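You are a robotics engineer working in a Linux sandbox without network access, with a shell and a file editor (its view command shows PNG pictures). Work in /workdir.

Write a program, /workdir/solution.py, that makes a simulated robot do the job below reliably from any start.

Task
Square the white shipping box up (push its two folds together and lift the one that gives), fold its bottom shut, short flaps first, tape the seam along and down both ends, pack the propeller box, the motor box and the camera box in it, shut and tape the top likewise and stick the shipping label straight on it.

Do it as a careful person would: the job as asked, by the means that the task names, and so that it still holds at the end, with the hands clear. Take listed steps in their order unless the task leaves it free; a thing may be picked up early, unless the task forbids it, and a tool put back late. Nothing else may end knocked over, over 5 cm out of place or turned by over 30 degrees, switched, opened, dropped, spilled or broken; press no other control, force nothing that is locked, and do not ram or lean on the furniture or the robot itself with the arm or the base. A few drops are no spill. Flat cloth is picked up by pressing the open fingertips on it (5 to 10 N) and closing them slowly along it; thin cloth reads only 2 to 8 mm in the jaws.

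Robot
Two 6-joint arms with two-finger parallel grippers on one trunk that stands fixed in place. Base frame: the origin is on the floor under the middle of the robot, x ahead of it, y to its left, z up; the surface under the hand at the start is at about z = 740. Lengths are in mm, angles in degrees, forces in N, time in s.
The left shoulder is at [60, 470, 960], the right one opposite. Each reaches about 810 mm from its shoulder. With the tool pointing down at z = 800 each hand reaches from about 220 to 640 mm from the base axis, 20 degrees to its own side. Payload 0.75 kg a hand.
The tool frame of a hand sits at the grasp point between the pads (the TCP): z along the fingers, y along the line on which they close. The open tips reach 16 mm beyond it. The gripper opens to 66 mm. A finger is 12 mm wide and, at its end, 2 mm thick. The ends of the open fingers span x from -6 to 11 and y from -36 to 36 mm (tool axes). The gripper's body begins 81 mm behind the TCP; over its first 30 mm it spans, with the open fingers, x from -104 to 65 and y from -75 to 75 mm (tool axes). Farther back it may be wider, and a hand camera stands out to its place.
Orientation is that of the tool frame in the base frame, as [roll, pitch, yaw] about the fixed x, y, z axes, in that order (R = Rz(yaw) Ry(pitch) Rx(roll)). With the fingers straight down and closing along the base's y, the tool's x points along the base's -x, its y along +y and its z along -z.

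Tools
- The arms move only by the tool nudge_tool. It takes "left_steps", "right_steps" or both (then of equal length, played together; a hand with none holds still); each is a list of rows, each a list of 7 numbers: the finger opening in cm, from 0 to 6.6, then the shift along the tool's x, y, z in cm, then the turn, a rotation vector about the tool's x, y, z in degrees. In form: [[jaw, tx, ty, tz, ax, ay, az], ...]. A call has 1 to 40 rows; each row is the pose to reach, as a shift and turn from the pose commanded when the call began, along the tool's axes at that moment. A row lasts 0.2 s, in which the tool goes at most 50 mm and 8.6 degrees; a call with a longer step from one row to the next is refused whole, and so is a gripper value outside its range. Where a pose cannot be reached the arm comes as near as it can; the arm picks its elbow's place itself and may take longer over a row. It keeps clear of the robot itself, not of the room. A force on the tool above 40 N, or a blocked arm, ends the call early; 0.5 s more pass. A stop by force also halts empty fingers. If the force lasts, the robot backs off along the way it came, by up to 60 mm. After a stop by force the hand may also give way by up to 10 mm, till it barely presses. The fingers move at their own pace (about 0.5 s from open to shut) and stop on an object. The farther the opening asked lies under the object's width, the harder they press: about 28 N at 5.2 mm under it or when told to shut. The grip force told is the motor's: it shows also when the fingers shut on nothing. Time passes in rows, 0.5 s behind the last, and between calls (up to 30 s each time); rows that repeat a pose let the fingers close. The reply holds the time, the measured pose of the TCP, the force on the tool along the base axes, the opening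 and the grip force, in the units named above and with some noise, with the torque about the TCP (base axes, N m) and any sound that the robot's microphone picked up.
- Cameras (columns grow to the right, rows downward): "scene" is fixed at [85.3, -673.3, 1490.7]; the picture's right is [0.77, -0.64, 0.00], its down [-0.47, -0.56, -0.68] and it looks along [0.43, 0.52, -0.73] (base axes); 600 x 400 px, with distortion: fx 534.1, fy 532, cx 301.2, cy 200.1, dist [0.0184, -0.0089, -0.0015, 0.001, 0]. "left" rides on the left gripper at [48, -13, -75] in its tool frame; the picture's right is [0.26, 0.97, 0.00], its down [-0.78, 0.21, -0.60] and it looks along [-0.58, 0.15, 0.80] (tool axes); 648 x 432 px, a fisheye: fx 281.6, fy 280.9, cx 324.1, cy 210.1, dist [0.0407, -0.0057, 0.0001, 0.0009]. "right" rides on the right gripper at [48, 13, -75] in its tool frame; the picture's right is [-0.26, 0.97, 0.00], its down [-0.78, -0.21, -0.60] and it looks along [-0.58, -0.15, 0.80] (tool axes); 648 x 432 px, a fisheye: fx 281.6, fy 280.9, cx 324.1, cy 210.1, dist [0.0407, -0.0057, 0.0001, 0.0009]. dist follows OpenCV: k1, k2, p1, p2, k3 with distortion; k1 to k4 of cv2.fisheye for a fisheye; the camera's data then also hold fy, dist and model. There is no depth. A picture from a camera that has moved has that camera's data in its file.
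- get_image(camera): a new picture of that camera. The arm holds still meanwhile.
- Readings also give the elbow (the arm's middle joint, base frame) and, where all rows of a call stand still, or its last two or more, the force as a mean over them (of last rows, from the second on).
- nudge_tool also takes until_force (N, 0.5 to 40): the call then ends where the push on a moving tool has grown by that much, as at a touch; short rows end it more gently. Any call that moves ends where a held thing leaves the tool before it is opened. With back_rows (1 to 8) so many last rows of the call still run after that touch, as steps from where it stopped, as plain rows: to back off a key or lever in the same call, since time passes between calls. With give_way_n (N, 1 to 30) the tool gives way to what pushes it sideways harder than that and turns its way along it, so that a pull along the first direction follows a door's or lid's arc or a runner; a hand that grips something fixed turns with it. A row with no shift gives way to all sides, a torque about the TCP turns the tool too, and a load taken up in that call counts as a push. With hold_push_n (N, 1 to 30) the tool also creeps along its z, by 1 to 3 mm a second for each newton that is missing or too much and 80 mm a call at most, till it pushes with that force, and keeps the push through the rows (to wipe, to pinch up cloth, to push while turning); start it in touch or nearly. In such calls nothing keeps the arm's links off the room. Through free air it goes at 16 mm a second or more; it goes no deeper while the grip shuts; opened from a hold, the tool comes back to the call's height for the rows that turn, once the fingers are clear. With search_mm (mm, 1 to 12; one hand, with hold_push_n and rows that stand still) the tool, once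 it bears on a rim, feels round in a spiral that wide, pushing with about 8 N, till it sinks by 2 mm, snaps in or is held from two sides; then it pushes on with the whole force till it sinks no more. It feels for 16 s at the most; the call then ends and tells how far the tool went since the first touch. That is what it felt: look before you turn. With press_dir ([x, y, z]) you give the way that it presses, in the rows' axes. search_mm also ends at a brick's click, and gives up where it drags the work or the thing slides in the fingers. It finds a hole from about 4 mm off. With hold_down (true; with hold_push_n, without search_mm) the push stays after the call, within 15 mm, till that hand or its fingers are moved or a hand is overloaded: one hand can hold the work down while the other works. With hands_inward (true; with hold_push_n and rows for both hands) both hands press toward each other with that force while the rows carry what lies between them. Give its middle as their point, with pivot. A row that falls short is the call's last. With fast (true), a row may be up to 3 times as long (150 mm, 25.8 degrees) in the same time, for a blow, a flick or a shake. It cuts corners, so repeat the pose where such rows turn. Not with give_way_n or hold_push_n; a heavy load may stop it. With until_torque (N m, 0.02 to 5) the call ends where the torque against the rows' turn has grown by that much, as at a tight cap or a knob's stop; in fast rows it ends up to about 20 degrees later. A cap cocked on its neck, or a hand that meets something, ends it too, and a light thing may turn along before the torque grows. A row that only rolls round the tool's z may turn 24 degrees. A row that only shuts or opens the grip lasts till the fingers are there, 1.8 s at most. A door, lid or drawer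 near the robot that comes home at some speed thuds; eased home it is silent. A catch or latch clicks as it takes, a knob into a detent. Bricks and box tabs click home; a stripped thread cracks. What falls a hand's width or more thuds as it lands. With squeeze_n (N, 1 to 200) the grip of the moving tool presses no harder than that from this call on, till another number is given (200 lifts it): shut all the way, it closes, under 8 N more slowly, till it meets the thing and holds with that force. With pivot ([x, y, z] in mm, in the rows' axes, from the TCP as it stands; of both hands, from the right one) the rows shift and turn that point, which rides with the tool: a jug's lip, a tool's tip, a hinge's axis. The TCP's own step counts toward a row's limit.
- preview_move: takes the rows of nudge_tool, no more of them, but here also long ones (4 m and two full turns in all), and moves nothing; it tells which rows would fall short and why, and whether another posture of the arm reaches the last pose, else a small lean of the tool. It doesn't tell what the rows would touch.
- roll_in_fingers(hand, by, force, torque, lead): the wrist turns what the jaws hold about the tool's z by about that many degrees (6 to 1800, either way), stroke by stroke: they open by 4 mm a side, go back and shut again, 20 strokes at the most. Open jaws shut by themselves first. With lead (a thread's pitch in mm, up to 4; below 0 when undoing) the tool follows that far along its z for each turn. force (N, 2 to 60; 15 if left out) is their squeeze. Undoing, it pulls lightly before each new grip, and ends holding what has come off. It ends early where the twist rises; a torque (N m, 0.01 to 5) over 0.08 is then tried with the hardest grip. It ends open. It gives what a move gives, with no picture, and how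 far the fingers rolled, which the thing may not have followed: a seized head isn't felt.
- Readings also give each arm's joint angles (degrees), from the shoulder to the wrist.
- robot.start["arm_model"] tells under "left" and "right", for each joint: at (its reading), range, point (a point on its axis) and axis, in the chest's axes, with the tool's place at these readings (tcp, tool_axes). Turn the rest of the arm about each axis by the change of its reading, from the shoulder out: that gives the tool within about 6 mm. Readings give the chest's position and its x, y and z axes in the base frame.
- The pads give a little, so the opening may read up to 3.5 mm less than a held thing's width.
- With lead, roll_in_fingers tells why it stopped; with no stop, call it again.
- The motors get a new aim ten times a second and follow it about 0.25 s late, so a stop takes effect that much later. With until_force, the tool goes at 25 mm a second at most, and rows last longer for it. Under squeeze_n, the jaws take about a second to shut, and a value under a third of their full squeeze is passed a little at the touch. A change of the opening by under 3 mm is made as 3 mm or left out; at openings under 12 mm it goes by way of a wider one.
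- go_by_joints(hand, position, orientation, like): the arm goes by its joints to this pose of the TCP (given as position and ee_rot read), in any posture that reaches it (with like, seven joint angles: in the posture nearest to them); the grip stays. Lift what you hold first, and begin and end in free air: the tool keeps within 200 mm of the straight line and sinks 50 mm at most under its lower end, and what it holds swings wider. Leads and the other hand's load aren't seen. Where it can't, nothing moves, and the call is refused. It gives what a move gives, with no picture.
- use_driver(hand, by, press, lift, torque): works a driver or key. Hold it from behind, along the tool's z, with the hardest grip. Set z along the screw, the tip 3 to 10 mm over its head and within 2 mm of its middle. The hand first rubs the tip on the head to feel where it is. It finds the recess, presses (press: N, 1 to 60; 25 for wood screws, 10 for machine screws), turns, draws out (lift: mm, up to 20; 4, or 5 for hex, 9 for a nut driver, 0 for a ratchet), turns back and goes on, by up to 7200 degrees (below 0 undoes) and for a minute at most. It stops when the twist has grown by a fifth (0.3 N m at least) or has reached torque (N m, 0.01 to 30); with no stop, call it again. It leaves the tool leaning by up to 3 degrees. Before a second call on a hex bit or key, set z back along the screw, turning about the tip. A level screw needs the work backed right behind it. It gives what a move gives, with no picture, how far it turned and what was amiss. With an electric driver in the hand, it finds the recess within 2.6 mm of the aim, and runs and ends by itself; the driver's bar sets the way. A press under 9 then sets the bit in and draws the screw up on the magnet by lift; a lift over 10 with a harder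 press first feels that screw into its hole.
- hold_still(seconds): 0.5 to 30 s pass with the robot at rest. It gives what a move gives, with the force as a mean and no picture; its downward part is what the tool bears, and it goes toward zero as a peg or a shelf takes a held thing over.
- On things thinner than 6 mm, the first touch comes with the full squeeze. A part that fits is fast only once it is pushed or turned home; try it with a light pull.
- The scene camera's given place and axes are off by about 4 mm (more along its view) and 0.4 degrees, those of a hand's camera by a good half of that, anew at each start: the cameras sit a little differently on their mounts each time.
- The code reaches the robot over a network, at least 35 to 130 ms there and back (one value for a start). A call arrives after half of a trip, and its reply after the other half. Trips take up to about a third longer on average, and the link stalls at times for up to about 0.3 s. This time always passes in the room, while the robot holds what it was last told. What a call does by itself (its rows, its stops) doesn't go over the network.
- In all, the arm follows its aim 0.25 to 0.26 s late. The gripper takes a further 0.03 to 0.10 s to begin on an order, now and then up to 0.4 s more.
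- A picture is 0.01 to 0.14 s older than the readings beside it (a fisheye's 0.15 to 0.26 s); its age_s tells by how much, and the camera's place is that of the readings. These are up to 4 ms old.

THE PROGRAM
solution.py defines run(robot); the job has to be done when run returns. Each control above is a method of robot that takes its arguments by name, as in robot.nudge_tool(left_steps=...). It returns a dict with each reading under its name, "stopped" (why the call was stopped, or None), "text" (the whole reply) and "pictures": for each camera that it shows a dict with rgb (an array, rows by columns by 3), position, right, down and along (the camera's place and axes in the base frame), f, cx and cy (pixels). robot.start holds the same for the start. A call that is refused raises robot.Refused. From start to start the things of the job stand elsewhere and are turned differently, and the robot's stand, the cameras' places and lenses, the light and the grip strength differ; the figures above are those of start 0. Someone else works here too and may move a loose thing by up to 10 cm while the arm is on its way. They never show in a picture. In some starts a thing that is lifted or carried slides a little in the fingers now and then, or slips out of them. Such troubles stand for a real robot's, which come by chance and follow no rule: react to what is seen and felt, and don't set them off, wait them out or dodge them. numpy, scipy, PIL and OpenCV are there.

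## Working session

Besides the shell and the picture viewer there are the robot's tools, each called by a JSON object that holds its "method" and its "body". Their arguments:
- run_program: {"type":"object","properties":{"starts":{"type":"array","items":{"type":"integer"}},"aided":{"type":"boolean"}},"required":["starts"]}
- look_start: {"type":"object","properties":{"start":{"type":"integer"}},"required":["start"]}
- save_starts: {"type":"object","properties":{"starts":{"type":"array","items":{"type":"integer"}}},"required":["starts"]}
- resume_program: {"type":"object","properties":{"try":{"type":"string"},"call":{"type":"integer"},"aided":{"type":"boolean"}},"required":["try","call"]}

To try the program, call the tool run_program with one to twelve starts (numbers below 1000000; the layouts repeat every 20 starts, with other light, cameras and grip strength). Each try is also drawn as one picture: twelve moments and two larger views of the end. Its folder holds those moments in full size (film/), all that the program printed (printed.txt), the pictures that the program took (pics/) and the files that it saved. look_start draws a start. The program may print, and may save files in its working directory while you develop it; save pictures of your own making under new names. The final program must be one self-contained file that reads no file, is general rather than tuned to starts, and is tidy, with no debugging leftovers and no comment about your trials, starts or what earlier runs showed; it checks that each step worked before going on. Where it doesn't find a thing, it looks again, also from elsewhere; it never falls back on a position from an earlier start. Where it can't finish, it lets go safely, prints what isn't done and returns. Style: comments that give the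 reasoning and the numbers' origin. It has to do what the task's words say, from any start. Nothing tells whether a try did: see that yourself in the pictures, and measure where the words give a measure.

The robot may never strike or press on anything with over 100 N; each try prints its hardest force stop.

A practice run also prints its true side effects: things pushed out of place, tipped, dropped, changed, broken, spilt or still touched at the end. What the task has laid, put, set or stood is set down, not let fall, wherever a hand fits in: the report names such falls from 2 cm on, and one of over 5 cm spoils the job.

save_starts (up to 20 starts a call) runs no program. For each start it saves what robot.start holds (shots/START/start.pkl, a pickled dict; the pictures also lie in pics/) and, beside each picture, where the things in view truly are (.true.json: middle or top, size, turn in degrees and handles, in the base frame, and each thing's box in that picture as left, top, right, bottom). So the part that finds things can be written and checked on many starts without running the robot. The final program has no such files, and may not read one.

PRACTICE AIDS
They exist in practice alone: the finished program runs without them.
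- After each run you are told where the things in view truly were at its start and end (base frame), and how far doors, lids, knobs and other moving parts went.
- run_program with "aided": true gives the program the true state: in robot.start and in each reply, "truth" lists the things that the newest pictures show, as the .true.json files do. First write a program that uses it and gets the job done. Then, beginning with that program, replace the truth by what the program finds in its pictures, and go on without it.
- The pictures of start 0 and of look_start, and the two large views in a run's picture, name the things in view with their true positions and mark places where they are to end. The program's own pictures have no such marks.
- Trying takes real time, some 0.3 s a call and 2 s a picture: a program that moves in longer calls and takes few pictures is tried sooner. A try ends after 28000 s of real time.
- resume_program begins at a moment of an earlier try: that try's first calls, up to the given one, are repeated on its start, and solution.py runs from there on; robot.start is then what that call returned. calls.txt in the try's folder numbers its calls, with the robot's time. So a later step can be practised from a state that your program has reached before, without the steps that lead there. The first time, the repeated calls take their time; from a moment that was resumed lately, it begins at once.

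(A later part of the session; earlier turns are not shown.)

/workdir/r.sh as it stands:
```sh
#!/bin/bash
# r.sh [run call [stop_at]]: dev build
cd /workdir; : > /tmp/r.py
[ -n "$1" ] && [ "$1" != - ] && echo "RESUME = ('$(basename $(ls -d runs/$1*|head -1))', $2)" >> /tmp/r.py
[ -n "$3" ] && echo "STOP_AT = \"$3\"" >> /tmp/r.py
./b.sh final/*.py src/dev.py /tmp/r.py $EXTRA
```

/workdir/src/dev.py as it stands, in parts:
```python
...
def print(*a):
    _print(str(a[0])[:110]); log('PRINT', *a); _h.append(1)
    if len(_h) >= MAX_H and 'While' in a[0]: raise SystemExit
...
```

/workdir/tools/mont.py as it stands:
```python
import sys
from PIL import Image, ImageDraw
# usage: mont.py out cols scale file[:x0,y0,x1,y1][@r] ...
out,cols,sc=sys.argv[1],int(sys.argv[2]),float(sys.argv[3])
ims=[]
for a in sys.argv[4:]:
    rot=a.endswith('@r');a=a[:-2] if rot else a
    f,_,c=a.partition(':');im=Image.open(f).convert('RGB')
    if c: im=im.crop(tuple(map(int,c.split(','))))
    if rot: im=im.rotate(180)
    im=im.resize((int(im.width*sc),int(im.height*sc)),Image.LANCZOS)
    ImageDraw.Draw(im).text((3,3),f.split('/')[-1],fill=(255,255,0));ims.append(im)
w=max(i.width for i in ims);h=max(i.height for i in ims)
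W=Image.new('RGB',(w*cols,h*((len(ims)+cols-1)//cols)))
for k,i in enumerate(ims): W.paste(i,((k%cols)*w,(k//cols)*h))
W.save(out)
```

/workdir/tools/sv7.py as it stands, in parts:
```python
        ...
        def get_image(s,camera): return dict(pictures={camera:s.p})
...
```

```bash
cd /workdir && EXTRA="" ./r.sh; cat final/8plan.py; awk '$2>590 && $2<760' runs/180_start219/calls.txt | awk '{printf "%s:%s%s ", $1,$2,($4=="get_image"?"*":"")}'; echo; ls runs/180_start219/pics | grep png | awk -F_ '$1>330' | tr '\n' ' '
```

```text
built 2686


# ---------------------------------------------------------------------------------------------------------------
# Planning. The arms reach little, so each stage of the work has its own place, found by rehearsing it there.
# An order is (space, action, arguments...); the space holds what the action must not touch.

AMPLE, FAIR, SCANT = 16.0, 8.0, -4.0    # room that ends a search; that needs no better place; that will do at a pinch

# The ways in which an action can be done, the plainest first.
WAYS = {
    slide: [((along, *left), right) for along in (0, -45, 45, -90) for left in ((36, -90, 90), (24, -90, 90), (40, -60, 0), (40, -30, 0))
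            for right in ((0, 0, 1), (0, 0, -1), (0, -12, 1), (45, 0, 1))],
    stand_up: [(1,), (-1,)],
    carry: [(slants,) for slants in itertools.product((0, 20, -20), repeat=2)],
    crease: [(slants,) for slants in itertools.product((12, 22, 2), repeat=2)],
    fold: [(swings,) for swings in itertools.product((35, 50, 20), repeat=2)],
    topple: list(itertools.product((15, 40, -10), (0, 180, 90, 270))),
    heave: [(along, facing, slant, drag) for along in (-120, -80) for drag in (0, 100, 200) for slant in (0, 25, -25) for facing in (-1, 1)],
    tape: list(itertools.product((66,), (0, 25, -25))),
    flip: list(itertools.product((50, 40), (-30, -45))),
    shove: [(*way, facing) for facing in (1, -1) for way in itertools.product((0, 90), (55, 42, 65), (-30, -45, 30))],
    flare: [(slants,) for slants in itertools.product((12, 24, 0), repeat=2)],
    stick: [(0,), (-30,), (30,)],
}


class Planner(Looker):
    def __init__(self, robot):
        super().__init__(robot)
        self.handling, self.scant = self.box, SCANT

    def best(self, need, space, action, *arguments):
        """The rehearsal of an order's roomiest way, or None if no way has more room than `need`."""
        best = None
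        for way in WAYS.get(action, [()]):
            rehearsal = self.rehearse(space, need, action, *arguments, *way)
            if rehearsal.room > need:
                best, need = rehearsal, rehearsal.room + 2
                best.way = way
                if need > AMPLE:
                    break
        return best

    def room(self, need, orders):
        """The least room that the orders have, or `need` if they have no more than that."""
        least = AMPLE
        for order in orders:
            best = self.best(need, *order)
            if not best:
                return need
            least = min(least, best.room)
        return least

    def way(self, action, thing, *arguments, touching=()):
        if thing.lost:
            raise Hindered(f"it is not known where the {thing.name} is")
        best = self.best(self.scant, self.space([thing, *touching]), action, thing, *arguments)
        if not best:
            raise NoRoom(f"no room to {action.__name__.replace('_', ' ')} the {thing.name}")
        return best.way

    def do(self, action, thing, *arguments, touching=()):
        action(self, thing, *arguments, *self.way(action, thing, *arguments, touching=touching))

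    def take(self, thing, *how):
        self.handling = thing
        self.do(pick, thing, *how)

    def lay(self, thing, place):
        """A thing that has turned in the fingers may have to go farther from the robot, or the hand may not get it quite down."""
        order = put, thing, thing.holder.hand, inv(thing.in_hand)
        places = (shifted(place, [x, 0, z]) for z in range(0, 31, 6) for x in (0, 30, 60, 90))
        self.do(*order, next((T for T in places if self.best(self.scant, self.space(), *order, T)), place))
        self.handling = self.box

    def cleared(self):
        """The space that the box would have if the wares were out of its way."""
        return self.space([self.box, *self.wares])

    def room_for(self, work, box, need=-99):
        """The room of the orders that `work` gives for this box. A corner may stand out over the table's edge a little."""
        support = self.inside_mat(box.footing()) + 62
        return min(support, self.room(need, work(box))) if support > need else need

    def site(self, work, model, around, transport, *details):
        """A copy of `model` at the place where `work` has most room and to which `transport` can bring the box.

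        A coarse grid is searched from `around` outward, then the best place is improved by random steps.
        """
        space, box = self.cleared(), self.box
        start = self.best(self.scant, space, transport, box, None, *details)
        if not start:
            return None
        # Getting there need be no roomier than setting out.
        allowance = 2 + max(0, AMPLE - start.room)
        best, most, scale = model.at(*around), -60, vec(3, 3, 1)

        def places():
            grid = vec(*itertools.product(range(-6, 7), range(-5, 6), range(-3, 4))) * 9 * scale
            yield from around + grid[np.linalg.norm(grid / scale, axis=1).argsort()]
            for reach in np.geomspace(8, 1.5, 250):
                yield best.where.value[:3] + reach * scale * self.chance.normal(size=3)

        for place in places():
            there = model.at(*place)
            need = most + 0.5
            room = self.room_for(work, there, need)
            way = room > need and self.best(max(need - allowance, min(need, self.scant)), space, transport, box, there, *details)
            if way:
                best, most = there, min(room, way.room + allowance * (way.room > self.scant))
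                if most >= AMPLE:
                    break
        return best if most > self.scant else None

    def grasps(self, space, need, ware, hand="left", slants=(22,), offs=(None,), skews=(0,)):
        """The ways (hand, grasp) to pick up the ware with more room than `need`, the roomiest and plainest first."""
        turns = range(0, 360, 90 if ware.size[0] == ware.width else 180)
        ways = [(hand, ware_grasp(ware, turn, slant, off, skew)) for skew in skews for off in offs for slant in slants for turn in turns]
        rooms = [min(self.rehearse(space, need, pick, ware, *way).room, AMPLE) for way in ways]
        return [ways[k] for k in np.argsort(np.negative(rooms), kind="stable") if rooms[k] > need]

    def any_grasps(self, space, ware):
        """A few ways for each hand. Odd grasps are taken only where plain ones have little room."""
        end = (ware.size[0] - 46) / 2
        plain, odd = ((0, 22, 40), (0,)), ((0, 22, 40, -20, 55), (0, end, -end))
        # Set more askew, or farther from the ware's near end, a finger would come down on its edge.
        askew = (0, 22, 40, 55), (-end,), (14, -14)
        for need, variety in [(FAIR, plain), *itertools.product((FAIR, 3, self.scant), (odd, askew))]:
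            yield [way for hand in HANDS for way in self.grasps(space, need, ware, hand, *variety)[:3]]

    def clear(self, orders, box):
        """Parks the wares that lie in the way of the orders, or that could not be picked up once the box is like `box`."""
        swept = np.vstack([balls for order in orders for balls in self.best(-np.inf, *order).swept])
        for _ in range(2 * len(self.wares)):
            if not any(self.park(ware, swept, box) for ware in self.wares if not ware.packed):
                return

    def park(self, ware, swept, box):
        """Moves the ware, if need be, to a place on the far left from which it can be packed. Tells whether it did."""
        now, then = self.space([ware]), self.space([ware, self.box], [box])
        low = swept[swept[:, 2] - swept[:, 3] < TABLE + 60]

        def merit(x, y, *_):
            clearance = (np.hypot(low[:, 0] - x, low[:, 1] - y) - low[:, 3]).min(initial=999) - ware.size[0] / 2
            return min(clearance, AMPLE) + 0.2 * y

        # Packed on edge, it would keep a short flap from being creased.
        packable = ware.is_flat() and self.grasps(then, 0, ware)
        if packable and Space(ware.blocks()).gap(swept) > FAIR:
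            return False
        least = merit(*ware.where.value) + 10 if packable else -np.inf
        spots = [spot for spot in itertools.product(range(230, 520, 20), range(-60, 440, 20)) if self.inside_mat([spot]) > 20]
        spots = sorted((spot for spot in spots if merit(*spot) > least), key=lambda spot: -merit(*spot))
        for ways in self.any_grasps(now, ware):
            # What only the right hand can take, it may just pass on to the left one.
            spaces = [then] + [now] * all(hand == "right" for hand, _ in ways)
            for space, spot, turn in itertools.product(spaces if ways else [], spots, range(0, 360, 45)):
                there = ware.at(*spot, turn)
                if self.inside_mat(there.solids()[0][0]) < 0 or now.gap(moved(there.frame(), ware.own_balls)) < 20:
                    continue
                for way, place in itertools.product(ways, there.landings()):
                    if self.rehearse(now, AMPLE, put, ware, *way, place).room > AMPLE and self.grasps(space, FAIR, there):
                        self.take(ware, *way)
                        self.lay(ware, place)
                        if not ware.is_flat():
                            self.look(ware, *there.at(stance=ware.stances[0]).guesses())
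                        return True
        return False
327:591.0 328:593.6 329:596.0 330:601.5 331:603.5 332:605.5 333:605.6* 334:605.7* 335:605.8* 336:609.1 337:610.5 338:614.6 339:614.7* 340:616.1 341:616.9 342:617.7 343:618.5 344:619.3 345:620.1 346:620.2* 347:622.1 348:623.5 349:623.5* 350:628.7 351:628.8* 352:628.9* 353:630.1 354:633.6 355:633.7* 356:633.8* 357:634.9 358:636.7 359:638.5 360:647.6 361:650.2 362:650.3* 363:651.4 364:652.2 365:653.0 366:654.0 367:654.7 368:655.5 369:656.9 370:658.3 371:659.7 372:663.1 373:665.8 374:668.2 375:669.6 376:672.4 377:674.0 378:678.0 379:679.8 380:686.0 381:690.5 382:692.0 383:697.3 384:700.0 385:700.1* 386:710.0 387:712.8 388:712.9* 389:714.7 390:715.5 391:716.3 392:717.1 393:721.7 394:723.3 395:724.7 396:726.7 397:729.3 398:733.3 399:734.7 400:734.8* 401:734.9* 402:735.0* 403:756.9 
350_scene.png 351_left.png 352_right.png 356_left.png 357_right.png 358_scene.png 368_scene.png 369_left.png 370_right.png 374_right.png 381_right.png 384_right.png 386_right.png 387_right.png 390_left.png 391_scene.png 397_right.png 421_right.png 425_right.png 437_scene.png 438_left.png 439_right.png 442_scene.png 443_left.png 444_right.png 447_scene.png 448_left.png 449_right.png 452_scene.png 453_left.png 454_right.png 458_left.png 459_right.png 460_scene.png 465_scene.png 466_left.png 467_right.png 471_left.png 473_left.png 475_left.png 478_left.png 480_left.png 482_left.png 485_right.png 488_right.png 490_right.png 492_right.png 494_right.png 496_right.png 498_right.png 500_right.png 502_right.png 504_scene.png 
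```

{"method": "run_program", "body": {"starts": [219,214], "aided": true}}

```text
start 219: the program ran to its end; ended at 1553 s after 927 calls; force stops 0; side effects: none; picture: runs/181_start219/film.png
truly, at the start (base frame, mm): propeller box middle [526.0, 59.0, 755.0], turned 62.0 degrees; white shipping box inside top [444.0, -234.0, 818.0], turned -82.0 degrees; motor box middle [366.0, -2.0, 760.0], turned -138.0 degrees; camera box middle [384.0, 172.0, 757.0], turned 84.0 degrees; shipping label middle [635.0, 107.0, 815.0], turned -82.0 degrees; white shipping box left bottom flap middle [399.0, -205.0, 748.0], turned to 0.0 degrees (shut 90.0, open 0.0); white shipping box front bottom flap middle [401.0, -240.0, 742.0], turned to 0.0 degrees (shut 90.0, open 0.0); speed controller deck middle [425.0, 660.0, 752.0], turned -90.0 degrees; white shipping box left wall middle [483.0, -193.0, 748.0], turned to 2.0 degrees (shut 90.0, open 0.0); white shipping box back bottom flap middle [422.0, -389.0, 751.0], turned to 0.0 degrees (shut 90.0, open 0.0); purple flight controller middle [380.0, 550.0, 745.0], turned -90.0 degrees; gold thumb nut middle [375.0, 781.0, 747.0], turned -90.0 degrees; white shipping box back wall middle [510.0, -376.0, 751.0], turned to 178.0 degrees (shut 90.0, open 0.0); white shipping box right bottom flap middle [431.0, -423.0, 744.0], turned to -0.0 degrees (shut 90.0, open 0.0); top plate middle [483.0, 540.0, 747.0], turned -90.0 degrees; white shipping box left top flap middle [567.0, -181.0, 748.0], turned to 0.0 degrees (shut 90.0, open 0.0)
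truly, at the end (base frame, mm): white shipping box middle [381.0, -135.0, 793.0], turned 145.0 degrees; shipping label middle [442.0, -43.0, 845.0], turned -124.0 degrees; nose camera middle [382.0, 480.0, 750.0], turned -90.0 degrees; purple flight controller middle [380.0, 550.0, 745.0], turned -90.0 degrees; green clip-in battery middle [480.0, 447.0, 754.0], turned -90.0 degrees; top plate middle [483.0, 540.0, 747.0], turned -90.0 degrees; blue tape gun middle [530.0, -587.0, 769.0], turned 29.0 degrees
truly, parts that move: white shipping box left bottom flap turns from 90 (shut) to 0 (open) degrees: 0 at the start, -2.3 to 152.5 on the way, 89.7 at the end; white shipping box front bottom flap turns from 90 (shut) to 0 (open) degrees: 0 at the start, 0 to 90.3 on the way, 90 at the end; white shipping box left wall turns from 90 (shut) to 0 (open) degrees: 2 at the start, 2 to 130.9 on the way, 89 at the end; white shipping box back bottom flap turns from 90 (shut) to 0 (open) degrees: 0 at the start, -1.3 to 90.3 on the way, 90 at the end; white shipping box back wall turns from 90 (shut) to 0 (open) degrees: 178 at the start, 49.1 to 178 on the way, 91 at the end; white shipping box right bottom flap turns from 90 (shut) to 0 (open) degrees: -0 at the start, -0.6 to 153.3 on the way, 89.7 at the end; white shipping box left top flap turns from 90 (shut) to 0 (open) degrees: 0 at the start, -0.2 to 152.7 on the way, 89.9 at the end; white shipping box right wall turns from 90 (shut) to 0 (open) degrees: 2 at the start, 2 to 130.9 on the way, 89 at the end
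While trying to pack the motor box: the camera box has left the fingers.
The box is packed, taped and labelled.

start 214: the program ran to its end; ended at 1340 s after 802 calls; force stops 0; side effects: none; picture: runs/181_start214/film.png
truly, at the start (base frame, mm): white shipping box middle [431.0, -138.0, 742.0], turned -109.0 degrees; propeller box middle [443.0, 187.0, 755.0], turned -87.0 degrees; white shipping box inside top [388.0, -123.0, 818.0], turned -109.0 degrees; motor box middle [370.0, 142.0, 760.0], turned -103.0 degrees; camera box middle [352.0, 235.0, 757.0], turned -54.0 degrees; shipping label middle [584.0, 156.0, 815.0], turned -101.0 degrees; white shipping box left bottom flap middle [362.0, -77.0, 748.0], turned to 0.0 degrees (shut 90.0, open 0.0); white shipping box front bottom flap middle [347.0, -109.0, 742.0], turned to 0.0 degrees (shut 90.0, open 0.0); white shipping box left wall middle [442.0, -105.0, 748.0], turned to 2.0 degrees (shut 90.0, open 0.0); white shipping box back bottom flap middle [297.0, -250.0, 751.0], turned to 0.0 degrees (shut 90.0, open 0.0); white shipping box back wall middle [381.0, -280.0, 751.0], turned to 178.0 degrees (shut 90.0, open 0.0); label feeder middle [609.0, 151.0, 777.0], turned -101.0 degrees; white shipping box left top flap middle [522.0, -133.0, 748.0], turned to 0.0 degrees (shut 90.0, open 0.0); white shipping box front top flap middle [514.0, -167.0, 742.0], turned to 0.0 degrees (shut 90.0, open 0.0); white shipping box back top flap middle [465.0, -309.0, 751.0], turned to 0.0 degrees (shut 90.0, open 0.0); green clip-in battery middle [430.0, 547.0, 754.0], turned -90.0 degrees
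truly, at the end (base frame, mm): white shipping box middle [330.0, -167.0, 793.0], turned 137.0 degrees; shipping label middle [406.0, -89.0, 845.0], turned -134.0 degrees; nose camera middle [331.0, 580.0, 750.0], turned -90.0 degrees; blue tape gun middle [471.0, -512.0, 769.0], turned -4.0 degrees; green clip-in battery middle [430.0, 547.0, 754.0], turned -90.0 degrees; white shipping box front top flap middle [356.0, -139.0, 843.0], turned to 90.2 degrees (shut 90.0, open 0.0); purple flight controller middle [330.0, 650.0, 745.0], turned -90.0 degrees; white shipping box left top flap middle [433.0, -161.0, 838.0], turned to 92.2 degrees (shut 90.0, open 0.0)
truly, parts that move: white shipping box left bottom flap turns from 90 (shut) to 0 (open) degrees: 0 at the start, -0.5 to 153.2 on the way, 89.7 at the end; white shipping box front bottom flap turns from 90 (shut) to 0 (open) degrees: 0 at the start, -1.5 to 90.4 on the way, 90 at the end; white shipping box left wall turns from 90 (shut) to 0 (open) degrees: 2 at the start, 2 to 130.6 on the way, 87.4 at the end; white shipping box back bottom flap turns from 90 (shut) to 0 (open) degrees: 0 at the start, -1.5 to 90.3 on the way, 90 at the end; white shipping box back wall turns from 90 (shut) to 0 (open) degrees: 178 at the start, 49.4 to 178 on the way, 92.6 at the end; white shipping box left top flap turns from 90 (shut) to 0 (open) degrees: 0 at the start, -0.9 to 155 on the way, 92.2 at the end; white shipping box front top flap turns from 90 (shut) to 0 (open) degrees: 0 at the start, -66 to 90.4 on the way, 90.2 at the end; white shipping box back top flap turns from 90 (shut) to 0 (open) degrees: 0 at the start, -62.2 to 90.3 on the way, 90.2 at the end
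While trying to pack the propeller box: the propeller box seems to have been moved.
The box is packed, taped and labelled.
```

```bash
cd /workdir && rm -f v/m.png && P=runs/180_start219/pics && python3 tools/mont.py v/m.png 4 0.72 $P/368_scene.png $P/369_left.png $P/370_right.png $P/386_right.png $P/387_right.png $P/390_left.png $P/391_scene.png $P/397_right.png $P/421_right.png $P/425_right.png $P/437_scene.png $P/438_left.png $P/439_right.png $P/447_scene.png $P/452_scene.png $P/460_scene.png; cat final/2bot.py
```

```text
# A joint comes to rest short of its command: by its friction in the way it last turned, and by what its soft
# drive yields to a torque. Both were measured on the arms (degrees; degrees per N m).
FRICTION = vec(0.15, 0.5, 0.42, 0.19, 0.26, 0.2)
FRICTION_PER_NM = vec(0, 0.088, 0, 0, 0, 0)
YIELD_PER_NM = vec(0.3, 0.205, 0.085, 0.54, 0.25, 1.1)
OPEN, FINGERTIP = 66.0, vec(3.5, 0, 16)
OUT_OF_REACH = "out of reach"


def joint_torques(points, axes, at, force, last=5):
    """Torques (N m) that a force at a point puts on the joints up to `last`."""
    torques = np.einsum("ij,ij->i", np.cross(at - points, force), axes) / 1000
    torques[last + 1:] = 0
    return torques


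class Arm:
    """One arm. `q` are its joints as read; poses are true ones, corrected by the errors that the pictures showed."""

    def __init__(self, hand):
        self.hand = hand
        # Zero errors of the six joints, then the shift and the tilt of the arm's foot (it dips a little forward).
        self.errors = Unknown([1, 1, 1, 3, 3, 3, 4, 4, 3, 0.3, 0.3], [0] * 9 + [0.1, 0.4])
        self.q = self.told = self.opening = self.cmd = self.goal = self.held = None
        self.way, self.trim, self.push = np.zeros(6), np.zeros(6), np.zeros(3)
        self.jaw = self.jaw_sent = OPEN

    def read(self, reply):
        h = self.hand
        self.told = pose(reply[h + "_position"], Rotation.from_euler("xyz", reply[h + "_ee_rot"], degrees=True).as_matrix())
        self.q = ik(h, self.told, flipped=reply[h + "_joint angles"][5] < 0)
        self.opening = reply[h + "_finger_gap"]

    def foot(self):
        errors, shoulder = self.errors.value, SHOULDER[self.hand]
        R = rotv([errors[9], errors[10], 0])
        return pose(shoulder + errors[6:9] - R @ shoulder, R)

    def pose_at(self, q):
        return self.foot() @ fk(self.hand, q + self.errors.value[:6])

    def joints_at(self, T):
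        return ik(self.hand, inv(self.foot()) @ T) - self.errors.value[:6]

    @property
    def pose(self):
        return self.pose_at(self.q)

    def command(self, q, before, push):
        """The pose to command so that the joints come from `before` to q and press with `push` there."""
        self.way = np.where(np.abs(q - before) > 0.03, np.sign(q - before), self.way)
        T, points, axes = chain(self.hand, q)
        weights = [((points[1] + points[2]) / 2, 0.8, 1), ((points[2] + points[3]) / 2, 0.7, 2), (apply(T, [-12, 0, -110]), 0.9, 5)]
        tip = apply(T, FINGERTIP)
        if self.held:
            weights.append((apply(T @ self.held.in_hand, self.held.middle), self.held.mass, 5))
            tip = apply(T @ self.held.in_hand, self.held.tip)
        torque = sum(joint_torques(points, axes, at, -9.81 * kg * Z, last) for at, kg, last in weights)
        torque -= joint_torques(points, axes, tip, push)
        friction = FRICTION + FRICTION_PER_NM * np.abs(torque)
        return fk(self.hand, q + self.way * friction - YIELD_PER_NM * torque + self.trim)


def subdivide(starts, paths, step, turn):
    """Cuts the hands' paths alike into pieces of at most `step` mm and `turn` degrees."""
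    before, rows = dict(starts), {h: [] for h in paths}
    for k in range(len(next(iter(paths.values())))):
        n = max(int(np.ceil(max(np.array(gap(before[h], paths[h][k])) / [step, turn]) - 1e-3)) for h in paths) or 1
        for h in paths:
            rows[h] += [blend(before[h], paths[h][k], (i + 1) / n) for i in range(n)]
            before[h] = paths[h][k]
    return rows


def as_lists(poses):
    return {h: p if isinstance(p, list) else [p] for h, p in poses.items()}


class Bot:
    """Moves the soft arms to true poses, and presses with them by commanding what the wanted force will bend them."""

    def __init__(self, robot):
        self.robot, self.sounds = robot, []
        self.arms = {h: Arm(h) for h in HANDS}
        self.read(robot.start)

    def read(self, reply):
        self.reply = reply
        self.sounds += [line for line in reply["text"].splitlines() if line.startswith("heard")]
        for arm in self.arms.values():
            arm.read(reply)

    def listen(self):
        self.sounds = []

    def heard(self, sound):
        return any(sound in line for line in self.sounds)

    def take_over(self):
        """Rows count from the commanded poses, which no reading tells and a stop resets: command ones that hold the arms."""
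        for h, arm in self.arms.items():
            arm.way, arm.trim = np.zeros(6), np.zeros(6)
            for T in (arm.command(arm.q, arm.q, arm.push), arm.told):
                arm.cmd = T
                with contextlib.suppress(self.robot.Refused):
                    self.read(self.robot.go_by_joints(
                        hand=h, position=T[:3, 3].tolist(), like=np.insert(arm.q * MIRROR[h], 2, 0).tolist(),
                        orientation=Rotation.from_matrix(T[:3, :3]).as_euler("xyz", degrees=True).tolist()))
                    break
            arm.goal = arm.pose

    def send(self, commands, wait):
        """Plays commanded poses and then `wait` rows at rest. Gives the reason if the robot stopped on the way."""
        rows = subdivide({h: self.arms[h].cmd for h in commands}, commands, 49, 8.5)
        rows = {h: r + r[-1:] * wait for h, r in rows.items()}
        for first in range(0, len(next(iter(rows.values()))), 40):
            steps = {}
            for h in rows:
                arm, part = self.arms[h], rows[h][first:first + 40]
                shifts = [inv(arm.cmd) @ T for T in part]
                steps[h + "_steps"] = [[arm.jaw / 10, *(D[:3, 3] / 10).tolist(), *logr(D[:3, :3]).tolist()] for D in shifts]
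                arm.cmd, arm.jaw_sent = part[-1], arm.jaw
            self.read(self.robot.nudge_tool(**steps))
            # A row that the arm cannot quite reach ends the call too, but only the text tells of it.
            stopped = self.reply["stopped"] or OUT_OF_REACH in self.reply["text"] and OUT_OF_REACH
            if stopped:
                self.take_over()
                return stopped
        return None

    def follow(self, joint_rows, push=None, squeeze=0, wait=1):
        """Takes the arms through rows of joint angles. Within three rows they take up a push, and a squeeze toward each other.

        The force is reckoned from the motors, and friction alone can trip its stop: then the rest goes at half speed.
        After a row that is just out of reach, it goes on with the next one.
        """
        stops = 0
        while all(joint_rows.values()):
            commands = {}
            tips = {h: [apply(self.arms[h].pose_at(q), FINGERTIP) for q in rows] for h, rows in joint_rows.items() if squeeze}
            for h, rows in joint_rows.items():
                arm = self.arms[h]
                before, commands[h] = arm.q, []
                for k, q in enumerate(rows):
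                    wanted = (push or {}).get(h, np.zeros(3)) + (squeeze and squeeze * unit(tips[other(h)][k] - tips[h][k]))
                    share = min(1.0, (k + 1) / min(3, len(rows)))
                    commands[h].append(arm.command(q, before, arm.push + share * (wanted - arm.push)))
                    before = np.where(np.abs(q - before) > 0.03, q, before)
                arm.goal, arm.push = arm.pose_at(rows[-1]), wanted
            stopped = self.send(commands, wait)
            for arm in self.arms.values():
                if arm.held and arm.opening < arm.held.width - 8:
                    raise Hindered(f"the {arm.held.name} has left the fingers")
            if not stopped:
                return
            k = np.argmin(sum(np.abs(np.array(rows) - self.arms[h].q).sum(axis=1) for h, rows in joint_rows.items()))
            if stopped == OUT_OF_REACH and all(gap(self.arms[h].told, fk(h, rows[k]))[0] < 18 for h, rows in joint_rows.items()):
                joint_rows = {h: rows[k + 1:] for h, rows in joint_rows.items()}
                continue
            stops += 1
            if stops == 3:
                raise Hindered(stopped)
            rest = {h: [self.arms[h].q] + rows[k:] for h, rows in joint_rows.items()}
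            joint_rows = {h: [q for a, b in zip(rows, rows[1:]) for q in ((a + b) / 2, b)] for h, rows in rest.items()}

    def move(self, step=25, turn=6, push=None, squeeze=0, wait=1, **poses):
        """Moves the hands on straight lines through one pose each, or through lists of as many poses."""
        rows = subdivide({h: self.arms[h].goal for h in poses}, as_lists(poses), step, turn)
        self.follow({h: [self.arms[h].joints_at(T) for T in rows[h]] for h in rows}, push, squeeze, wait)

    def settle(self, *hands, tolerance=1.0):
        """In free air: trims the commands until the hands are where they were sent. Straight moves keep the trim."""
        for _ in range(5):
            commands = {}
            for h in hands:
                arm = self.arms[h]
                far, turned = gap(arm.pose, arm.goal)
                if far > tolerance or turned > 0.7 * tolerance:
                    q = arm.joints_at(arm.goal)
                    short = q - arm.q
                    arm.trim = np.clip(arm.trim + np.where(short * arm.way > 0, 0.9, 0.4) * short * (np.abs(short) > 0.03), -2, 2)
                    commands[h] = [arm.command(q, arm.q, arm.push)]
            stopped = commands and self.send(commands, wait=0)
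            if not commands or stopped == OUT_OF_REACH:
                return
            if stopped:
                raise Hindered("a hand met something")

    def jaws(self, **openings):
        """Sets the openings that the jaws take with the next move."""
        for h, opening in openings.items():
            self.arms[h].jaw = opening

    def grip(self, **openings):
        """Opens or shuts the jaws with the hands still. Card that gives way can stop the call; then it is repeated."""
        self.jaws(**openings)
        still = {h: [self.arms[h].cmd] for h in openings if openings[h] != self.arms[h].jaw_sent}
        if still and self.send(still, wait=2):
            self.send({h: [self.arms[h].cmd] for h in still}, wait=2)
```

View /workdir/v/m.png

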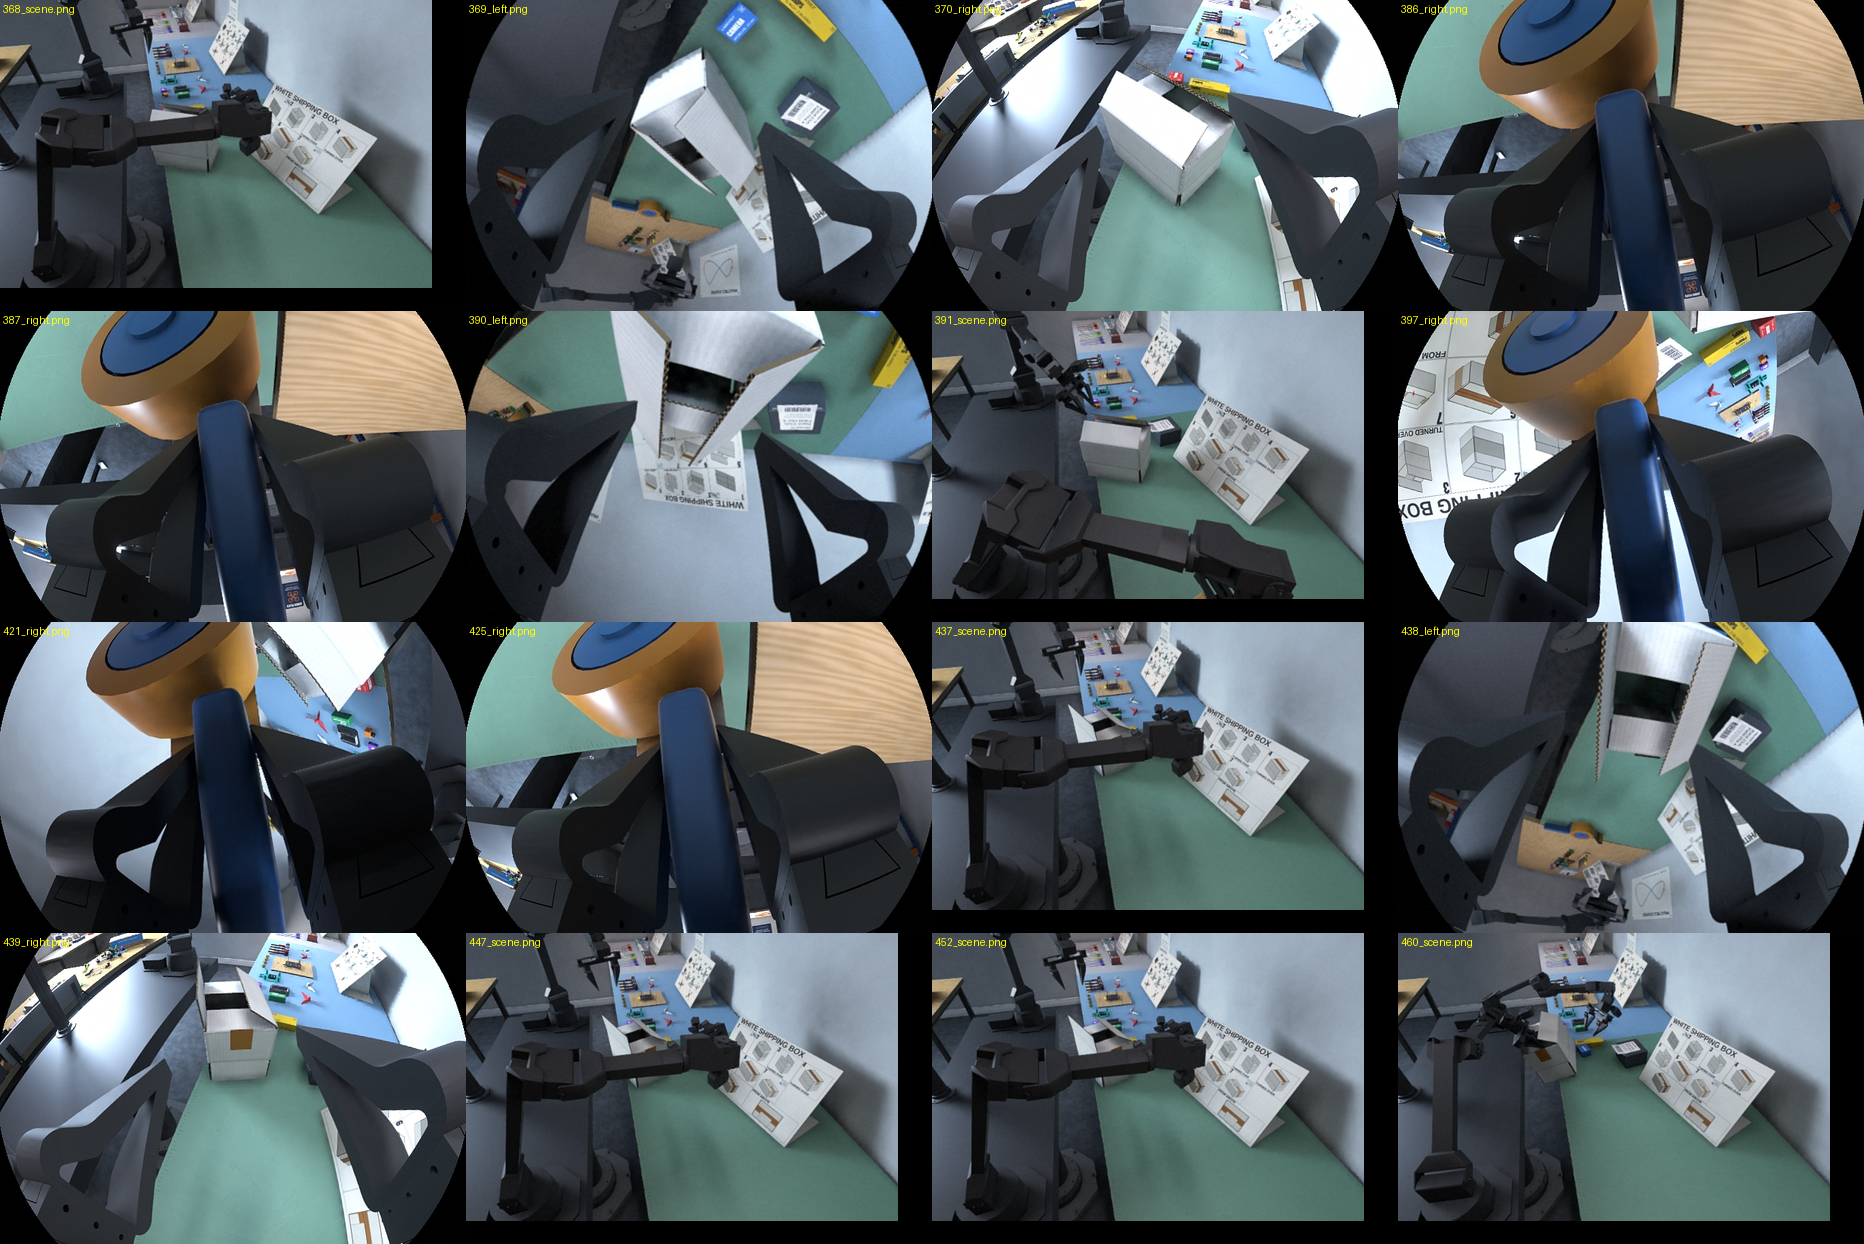

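```bash
cd /workdir && cat > solution.py <<'E'
import numpy as np
from scipy.spatial.transform import Rotation
def show(tag, r):
    print("==", tag, r["left_position"], r["left_finger_gap"], r["right_position"], r["right_ee_rot"], r["left_force"], r["right_force"], [l for l in r["text"].splitlines() if l.startswith("heard")])
def look(robot, tag):
    for c in ("left", "right", "scene"):
        r = robot.get_image(camera=c)
        for t in r.get("truth", []):
            n = t.get("name", "")
            if "shipping box" in n or "gun" in n:
                print("  ", c, {k: v for k, v in t.items() if k not in ("box", "size")})
def run(robot):
    r = robot.start
    show("start", r)
    look(robot, "a")
    R = Rotation.from_euler("xyz", r["left_ee_rot"], degrees=True).as_matrix()
    d = R.T @ [0, 0, 4.0]
    r = robot.nudge_tool(left_steps=[[4.0, *(d * s).tolist(), 0, 0, 0] for s in (0.25, 0.5, 0.75, 1, 1)])
    show("lifted", r)
    look(robot, "b")
    d = R.T @ [0, 0, 7.0]
    r = robot.nudge_tool(left_steps=[[6.6, *(d * s).tolist(), 0, 0, 0] for s in (0.25, 0.5, 0.75, 1, 1)])
    show("high", r)
    look(robot, "c")
E
rm -f v/m.png; ls runs/180_start214/pics | grep png | awk -F_ '$1>690' | tr '\n' ' ' | cut -c1-1500; sed -n '/^class Thing/,/^class Label/p' final/5things.py
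```

```text
1000_right.png 1002_right.png 1004_right.png 1006_right.png 1009_scene.png 1012_scene.png 1013_left.png 1014_right.png 1017_scene.png 1018_left.png 1019_right.png 1023_left.png 1025_left.png 1027_left.png 1029_left.png 1031_left.png 1033_left.png 1035_left.png 1037_left.png 1039_left.png 1041_left.png 1043_left.png 1046_right.png 1048_right.png 1050_right.png 1052_right.png 1054_right.png 1056_right.png 1058_right.png 1060_right.png 1062_right.png 1064_scene.png 691_left.png 692_scene.png 712_scene.png 713_left.png 714_right.png 717_scene.png 718_left.png 719_right.png 723_left.png 725_left.png 727_left.png 729_left.png 731_left.png 733_left.png 735_left.png 737_left.png 739_left.png 741_left.png 743_left.png 746_right.png 748_right.png 751_right.png 753_right.png 755_right.png 757_right.png 759_right.png 761_right.png 763_right.png 765_scene.png 773_scene.png 774_left.png 775_right.png 783_scene.png 784_left.png 785_right.png 789_left.png 791_left.png 793_left.png 795_left.png 797_left.png 799_left.png 801_left.png 803_left.png 805_left.png 807_left.png 809_left.png 812_right.png 814_right.png 816_right.png 818_right.png 821_right.png 823_right.png 825_right.png 827_right.png 829_right.png 831_scene.png 834_scene.png 835_left.png 836_right.png 839_scene.png 840_left.png 841_right.png 849_scene.png 850_left.png 851_right.png 855_left.png 857_left.png 859_left.png 861_left.png 863_left.png 865_left.png 867_left.png 869_left.png 871_left.png 873_left.png 875_left.png 878_right.
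class Thing:
    """A rigid thing, on the table (`where` holds x, y and its turn) or in a hand (`slip` is how it has slid there).

    `shapes` are its coloured solids, `own_blocks` the room that it takes, `levels` the heights and colours by which it is
    sought, within `region` and `turns`. After a fall it may rest in any of its `stances`. In a hand it is sought at
    each of its `slides` along its x.
    """

    mass, middle, tip, width, shaded, sunk = 0.05, np.zeros(3), np.zeros(3), 0.0, False, 0.0
    stance, stances, tilt, slides = None, [], np.eye(3), (0,)

    def __init__(self, name):
        self.name, self.holder, self.in_hand, self.met, self.packed, self.lost = name, None, None, 0.0, False, False
        # Jaws fix a thing along their own y; it slides across that and turns about it.
        self.where, self.slip = Unknown([60, 60, 30]), Unknown([6, 1.5, 6, 2, 8, 2])

    @property
    def unknowns(self):
        return [self.slip if self.holder else self.where]

    def frame(self):
        if self.holder:
            return self.holder.pose @ nudged(self.slip.value) @ self.in_hand
        x, y, turn = self.where.value[:3]
        return pose([x, y, self.height], rz(turn) @ self.tilt)

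    def frames(self):
        return [self.frame()] * len(self.shapes)

    def solids(self):
        return [(apply(T, corners), colour) for T, (corners, colour) in zip(self.frames(), self.shapes)]

    def blocks(self):
        return [(self.frame() @ T, half) for T, half in self.own_blocks]

    def own_balls(self):
        return fill(self.own_blocks)

    def ascent(self, grasp):
        """The poses through which it is lifted, relative to where it lies."""
        return [pose(height * Z) for height in (8, 40, 75)]

    def rest(self, stance):
        self.stance = stance

    def at(self, *where, stance=None):
        """A copy that stands elsewhere, for planning."""
        twin = copy.copy(self)
        twin.holder, twin.where = None, Unknown(self.where.spread, [*where, *self.where.value[len(where):]])
        if stance:
            twin.rest(stance)
        return twin

    def guesses(self):
        twins = (self.at(stance=stance) for stance in self.stances)
        return [self.at()] + [twin for twin in twins if max(gap(twin.frame(), self.frame())) > 1]

    def leanings(self):
        """Copies that stand for the ways in which it may lean on something after a fall."""
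        return []

    def become(self, twin):
        self.rest(twin.stance)
        self.where.expect(twin.where.value)
        self.met = twin.met

    def taken_by(self, arm, in_hand):
        self.holder, self.in_hand, arm.held = arm, in_hand, self
        self.slip.expect(0)

    def set_free(self):
        T = self.frame()
        self.where.expect([*T[:2, 3], heading(T[:, 0]), *self.where.value[3:]])
        self.rest(self.stance)
        self.holder.held = self.holder = None


class Ware(Thing):
    """One of the three small boxes.

    Its slot: x, y and turn in the shipping box, the roll that keeps the hand off the near flap, and how far from its
    middle it is held. The hand fits in only with its rail along the box, so the wares lie crosswise; and they keep to
    the middle, where the short flaps do not reach when they are creased.
    """

    region, turns = ((160, 700), (-250, 450)), np.arange(-90, 90, 5)

    def __init__(self, name, size, colour, slot):
        super().__init__(name)
        self.colour, self.slot = colour, slot
        a, b, c = size
        self.stances = [sides for sides in dict.fromkeys([size, (a, c, b), (b, c, a)]) if sides[2] < 2 * sides[0]]
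        self.rest(size)

    def rest(self, stance):
        """A stance is the length, width and height that it then has."""
        self.stance, self.size, self.width, self.height = stance, vec(*stance), stance[1], TABLE + stance[2] / 2
        self.shapes, self.own_blocks = [(cuboid(stance), self.colour)], [block([0, 0, 0], stance)]
        self.levels, self.own_balls = [(TABLE + stance[2] - 8, self.colour)], fill(self.own_blocks)

    def is_flat(self):
        return self.stance == self.stances[0]

    def landings(self):
        """The poses in which to let it go so that it lies flat here. On edge, it tips over by itself from 38 degrees on."""
        _, width, height = self.size
        return [self.frame()] if self.is_flat() else [
            self.frame() @ pose([0, -side * height / 2, -height / 2], rx(-side * 50)) @ pose([0, -side * width / 2, height / 2]) for side in (1, -1)]


class Gun(Thing):
    """The tape gun: x from the handle to the head, z across the roll, away from the plate. Its tip is the roller's axis.

    `where` also holds its height over the table, its pitch and its roll.
    """

    mass, middle, tip, width = 0.45, vec(22, -3, 0), vec(137.5, -52, 0), 21.0
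    region, turns, slides = ((160, 720), (-780, 200)), np.arange(0, 360, 4), range(0, 91, 15)
    roll, hub = (np.array([rz(a) @ [r, 0, z] for a in range(0, 360, 10) for z in zs]) + [35, 7, 0] for r, zs in ((54, (-24, 24)), (38, (24, 24.1))))
    handle = np.vstack([cuboid(size, [-89, -17, 0]) for size in ([127, 21, 26], [123, 11, 36])])
    plate = np.array([(x, y, z) for x, y in ((-42, -32), (-42, 24), (64, 25), (145, -46), (132, -55)) for z in (-29, -27)])
    own_blocks = [block([35, 7, 0], [108, 56, 56], rz(a)) for a in (0, 60, 120)] + [
        block([-89, -17, 0], [127, 22, 36]), block([113, -35, 0], [85, 28, 56], rz(-35)), block([-25, 0, -26], [50, 50, 6])]
    # For each side that it can rest on: height, pitch and roll, and how far above their middles roll and handle show best.
    stances = {"plate": (29, 0, 0, 21, 11), "hub": (27, -3.5, 180, -4, 8), "roller": (48, -8, 90, 10, 1), "roll": (48, -21, -90, 11, -2)}

    def __init__(self):
        super().__init__("tape gun")
        self.where = Unknown([60, 60, 30, 0.01, 0.01, 0.01])
        self.rest("plate")

    @property
    def height(self):
        return TABLE + self.where.value[3]

    @property
    def tilt(self):
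        return ry(self.where.value[4]) @ rx(self.where.value[5])

    @property
    def levels(self):
        return zip(apply(self.frame(), [[35, 7, 0], [-89, -17, 0]])[:, 2] + self.stances[self.stance][3:], (ORANGE, BLUE))

    def rest(self, stance):
        self.stance = stance
        self.where.expect([*self.where.value[:3], *self.stances[stance][:3]])

    def rests_on(self, stance):
        return max(gap(self.frame(), self.at(stance=stance).frame())) < 7

    def leanings(self):
        """Handle or head may be propped up while the other end is on the table. A fit is free to change the guessed tilt."""
        for stance, angle in itertools.product(self.stances, (-30, -15, 15, 30)):
            twin = self.at(stance=stance)
            flat, propped = ((apply(pose(R=ry(a) @ twin.tilt), self.own_balls[:, :3])[:, 2] - self.own_balls[:, 3]).min() for a in (0, angle))
            twin.where = Unknown([60, 60, 30, 15, 15, 15], twin.where.value + [0, 0, 0, flat - propped, angle, 0])
            yield twin

    def become(self, twin):
        super().become(twin)
        if self.rests_on(self.stance):
            self.rest(self.stance)

    @property
    def shapes(self):
        """A hand that has its camera on the side of the head sees the hub, whose dark rim is the clearest outline."""
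        if self.holder and self.in_hand[0, 0] > 0:
            return [(self.hub, BLUE)]
        return [(self.roll, ORANGE), (self.handle, BLUE)] + [(self.plate, WHITE)] * (self.stance == "hub")

    def raised(self, angle, back=0, up=0):
        """Its pose relative to where it lies, when it is raised by the handle while the head stays on the table."""
        side = -1 if self.stance == "hub" else 1
        head = vec(149, 0, -28 * side)
        return pose(head + [-back, 0, up * side], ry(angle * side)) @ pose(-head)

    def ascent(self, grasp):
        """A weak grip lets the head sag unless it hangs by 40 degrees or more. That is harmless in the plain grasp."""
        if grasp[0, 0] < 0:
            return super().ascent(grasp)
        return [self.raised(*stage) for stage in ((3,), (16,), (29,), (42, 0, 1), (52, 35, 15), (62, 105, 40))]


class Label(Thing):
```

{"method": "resume_program", "body": {"try": "180_start219", "call": 376, "aided": true}}

```text
start 219: the program ran to its end; ended at 677 s after 11 calls; force stops 0; side effects: parcel gun is still touched; picture: runs/182_start219/film.png
truly, at the start (base frame, mm): propeller box middle [526.0, 59.0, 755.0], turned 62.0 degrees; white shipping box inside top [444.0, -234.0, 818.0], turned -82.0 degrees; motor box middle [366.0, -2.0, 760.0], turned -138.0 degrees; camera box middle [384.0, 172.0, 757.0], turned 84.0 degrees; shipping label middle [635.0, 107.0, 815.0], turned -82.0 degrees; white shipping box left bottom flap middle [399.0, -205.0, 748.0], turned to 0.0 degrees (shut 90.0, open 0.0); white shipping box front bottom flap middle [401.0, -240.0, 742.0], turned to 0.0 degrees (shut 90.0, open 0.0); speed controller deck middle [425.0, 660.0, 752.0], turned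 -90.0 degrees; white shipping box left wall middle [483.0, -193.0, 748.0], turned to 2.0 degrees (shut 90.0, open 0.0); white shipping box back bottom flap middle [422.0, -389.0, 751.0], turned to 0.0 degrees (shut 90.0, open 0.0); purple flight controller middle [380.0, 550.0, 745.0], turned -90.0 degrees; gold thumb nut middle [375.0, 781.0, 747.0], turned -90.0 degrees; white shipping box back wall middle [510.0, -376.0, 751.0], turned to 178.0 degrees (shut 90.0, open 0.0); white shipping box right bottom flap middle [431.0, -423.0, 744.0], turned to -0.0 degrees (shut 90.0, open 0.0); top plate middle [483.0, 540.0, 747.0], turned -90.0 degrees; white shipping box left top flap middle [567.0, -181.0, 748.0], turned to 0.0 degrees (shut 90.0, open 0.0)
truly, at the end (base frame, mm): white shipping box middle [304.0, -60.0, 866.0], turned -29.0 degrees; propeller box middle [493.0, 281.0, 755.0], turned -1.0 degrees; white shipping box inside top [341.0, 7.0, 911.0], turned -29.0 degrees; motor box middle [371.0, 281.0, 760.0], turned -90.0 degrees; camera box middle [384.0, 172.0, 757.0], turned 84.0 degrees; shipping label middle [636.0, 107.0, 819.0], turned -82.0 degrees; white shipping box front bottom flap middle [319.0, -34.0, 940.0], turned to 53.2 degrees (shut 90.0, open 0.0); white shipping box back bottom flap middle [366.0, 46.0, 940.0], turned to 53.2 degrees (shut 90.0, open 0.0); blue tape gun middle [471.0, -57.0, 1054.0], turned -29.0 degrees; white shipping box left bottom flap middle [278.0, 42.0, 915.0], turned to 87.7 degrees (shut 90.0, open 0.0); white shipping box right bottom flap middle [407.0, -29.0, 915.0], turned to 87.7 degrees (shut 90.0, open 0.0); white shipping box back wall middle [381.0, 73.0, 866.0], turned to 90.8 degrees (shut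 90.0, open 0.0); white shipping box right wall middle [440.0, -48.0, 866.0], turned to 89.2 degrees (shut 90.0, open 0.0); white shipping box front top flap middle [304.0, -60.0, 778.0], turned to 1.3 degrees (shut 90.0, open 0.0); white shipping box back top flap middle [381.0, 73.0, 778.0], turned to 0.2 degrees (shut 90.0, open 0.0); white shipping box left top flap middle [245.0, 61.0, 782.0], turned to 0.2 degrees (shut 90.0, open 0.0)
truly, parts that move: white shipping box left bottom flap turns from 90 (shut) to 0 (open) degrees: 0 at the start, -2.3 to 153.6 on the way, 87.7 at the end; white shipping box front bottom flap turns from 90 (shut) to 0 (open) degrees: 0 at the start, -1.5 to 90.3 on the way, 53.2 at the end; white shipping box left wall turns from 90 (shut) to 0 (open) degrees: 2 at the start, 2 to 131.2 on the way, 89.2 at the end; white shipping box back bottom flap turns from 90 (shut) to 0 (open) degrees: 0 at the start, -1.5 to 90.3 on the way, 53.2 at the end; white shipping box back wall turns from 90 (shut) to 0 (open) degrees: 178 at the start, 48.8 to 178 on the way, 90.8 at the end; white shipping box right bottom flap turns from 90 (shut) to 0 (open) degrees: -0 at the start, -1 to 153 on the way, 87.7 at the end; white shipping box left top flap turns from 90 (shut) to 0 (open) degrees: 0 at the start, 0 to 0.3 on the way, 0.2 at the end; white shipping box right wall turns from 90 (shut) to 0 (open) degrees: 2 at the start, 2 to 131.2 on the way, 89.2 at the end
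.0, 820.0], 'now': 0.2, 'shut_open': [90.0, 0.0]}
   scene {'name': 'white shipping box', 'centre': [304.0, -60.0, 866.0], 'yaw': -29.0, 'tilt': 90, 'foot_top_z': [816.0, 917.0]}
   scene {'name': 'white shipping box inside', 'top': [341.0, 7.0, 911.0], 'yaw': -29.0}
   scene {'name': 'white shipping box front bottom flap', 'centre': [319.0, -34.0, 940.0], 'handles': [[299.0, 5.0, 958.0]], 'moves': 'turns', 'axis': [-0.87, 0.49, 0.0], 'pivot': [304.0, -60.0, 917.0], 'now': 53.2, 'shut_open': [90.0, 0.0]}
   scene {'name': 'white shipping box back bottom flap', 'centre': [366.0, 46.0, 940.0], 'handles': [[385.0, 8.0, 958.0]], 'moves': 'turns', 'axis': [0.87, -0.49, 0.0], 'pivot': [381.0, 73.0, 917.0], 'now': 53.2, 'shut_open': [90.0, 0.0]}
   scene {'name': 'blue tape gun', 'centre': [471.0, -57.0, 1054.0], 'yaw': -29.0, 'tilt': 90, 'foot_top_z': [889.0, 1219.0], 'handles': [[431.0, -35.0, 1138.0]]}
   scene {'name': 'white shipping box left bottom flap', 'centre': [278.0, 42.0, 915.0], 'handles': [[316.0, 48.0, 916.0]], 'moves': 'turns', 'axis': [0.5, 0.87, 0.0], 'pivot': [245.0, 61.0, 913.0], 'now': 87.7, 'shut_open': [90.0, 0.0]}
   scene {'name': 'white shipping box right bottom flap', 'centre': [407.0, -29.0, 915.0], 'handles': [[369.0, -35.0, 916.0]], 'moves': 'turns', 'axis': [-0.5, -0.87, 0.0], 'pivot': [440.0, -48.0, 913.0], 'now': 87.7, 'shut_open': [90.0, 0.0]}
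   scene {'name': 'white shipping box back wall', 'centre': [381.0, 73.0, 866.0], 'moves': 'turns', 'axis': [0.0, 0.0, 1.0], 'pivot': [476.0, 17.0, 866.0], 'now': 90.8, 'shut_open': [90.0, 0.0]}
   scene {'name': 'white shipping box right wall', 'centre': [440.0, -48.0, 866.0], 'moves': 'turns', 'axis': [0.0, 0.0, 1.0], 'pivot': [401.0, -113.0, 866.0], 'now': 89.2, 'shut_open': [90.0, 0.0]}
   scene {'name': 'white shipping box front top flap', 'centre': [304.0, -60.0, 778.0], 'handles': [[305.0, -59.0, 748.0]], 'moves': 'turns', 'axis': [0.87, -0.49, 0.0], 'pivot': [304.0, -60.0, 816.0], 'now': 1.3, 'shut_open': [90.0, 0.0]}
   scene {'name': 'white shipping box back top flap', 'centre': [381.0, 73.0, 778.0], 'handles': [[381.0, 73.0, 748.0]], 'moves': 'turns', 'axis': [-0.87, 0.49, 0.0], 'pivot': [381.0, 73.0, 816.0], 'now': 0.2, 'shut_open': [90.0, 0.0]}
   scene {'name': 'white shipping box left top flap', 'centre': [245.0, 61.0, 782.0], 'handles': [[245.0, 61.0, 752.0]], 'moves': 'turns', 'axis': [-0.5, -0.87, 0.0], 'pivot': [245.0, 61.0, 820.0], 'now': 0.2, 'shut_open': [90.0, 0.0]}
```

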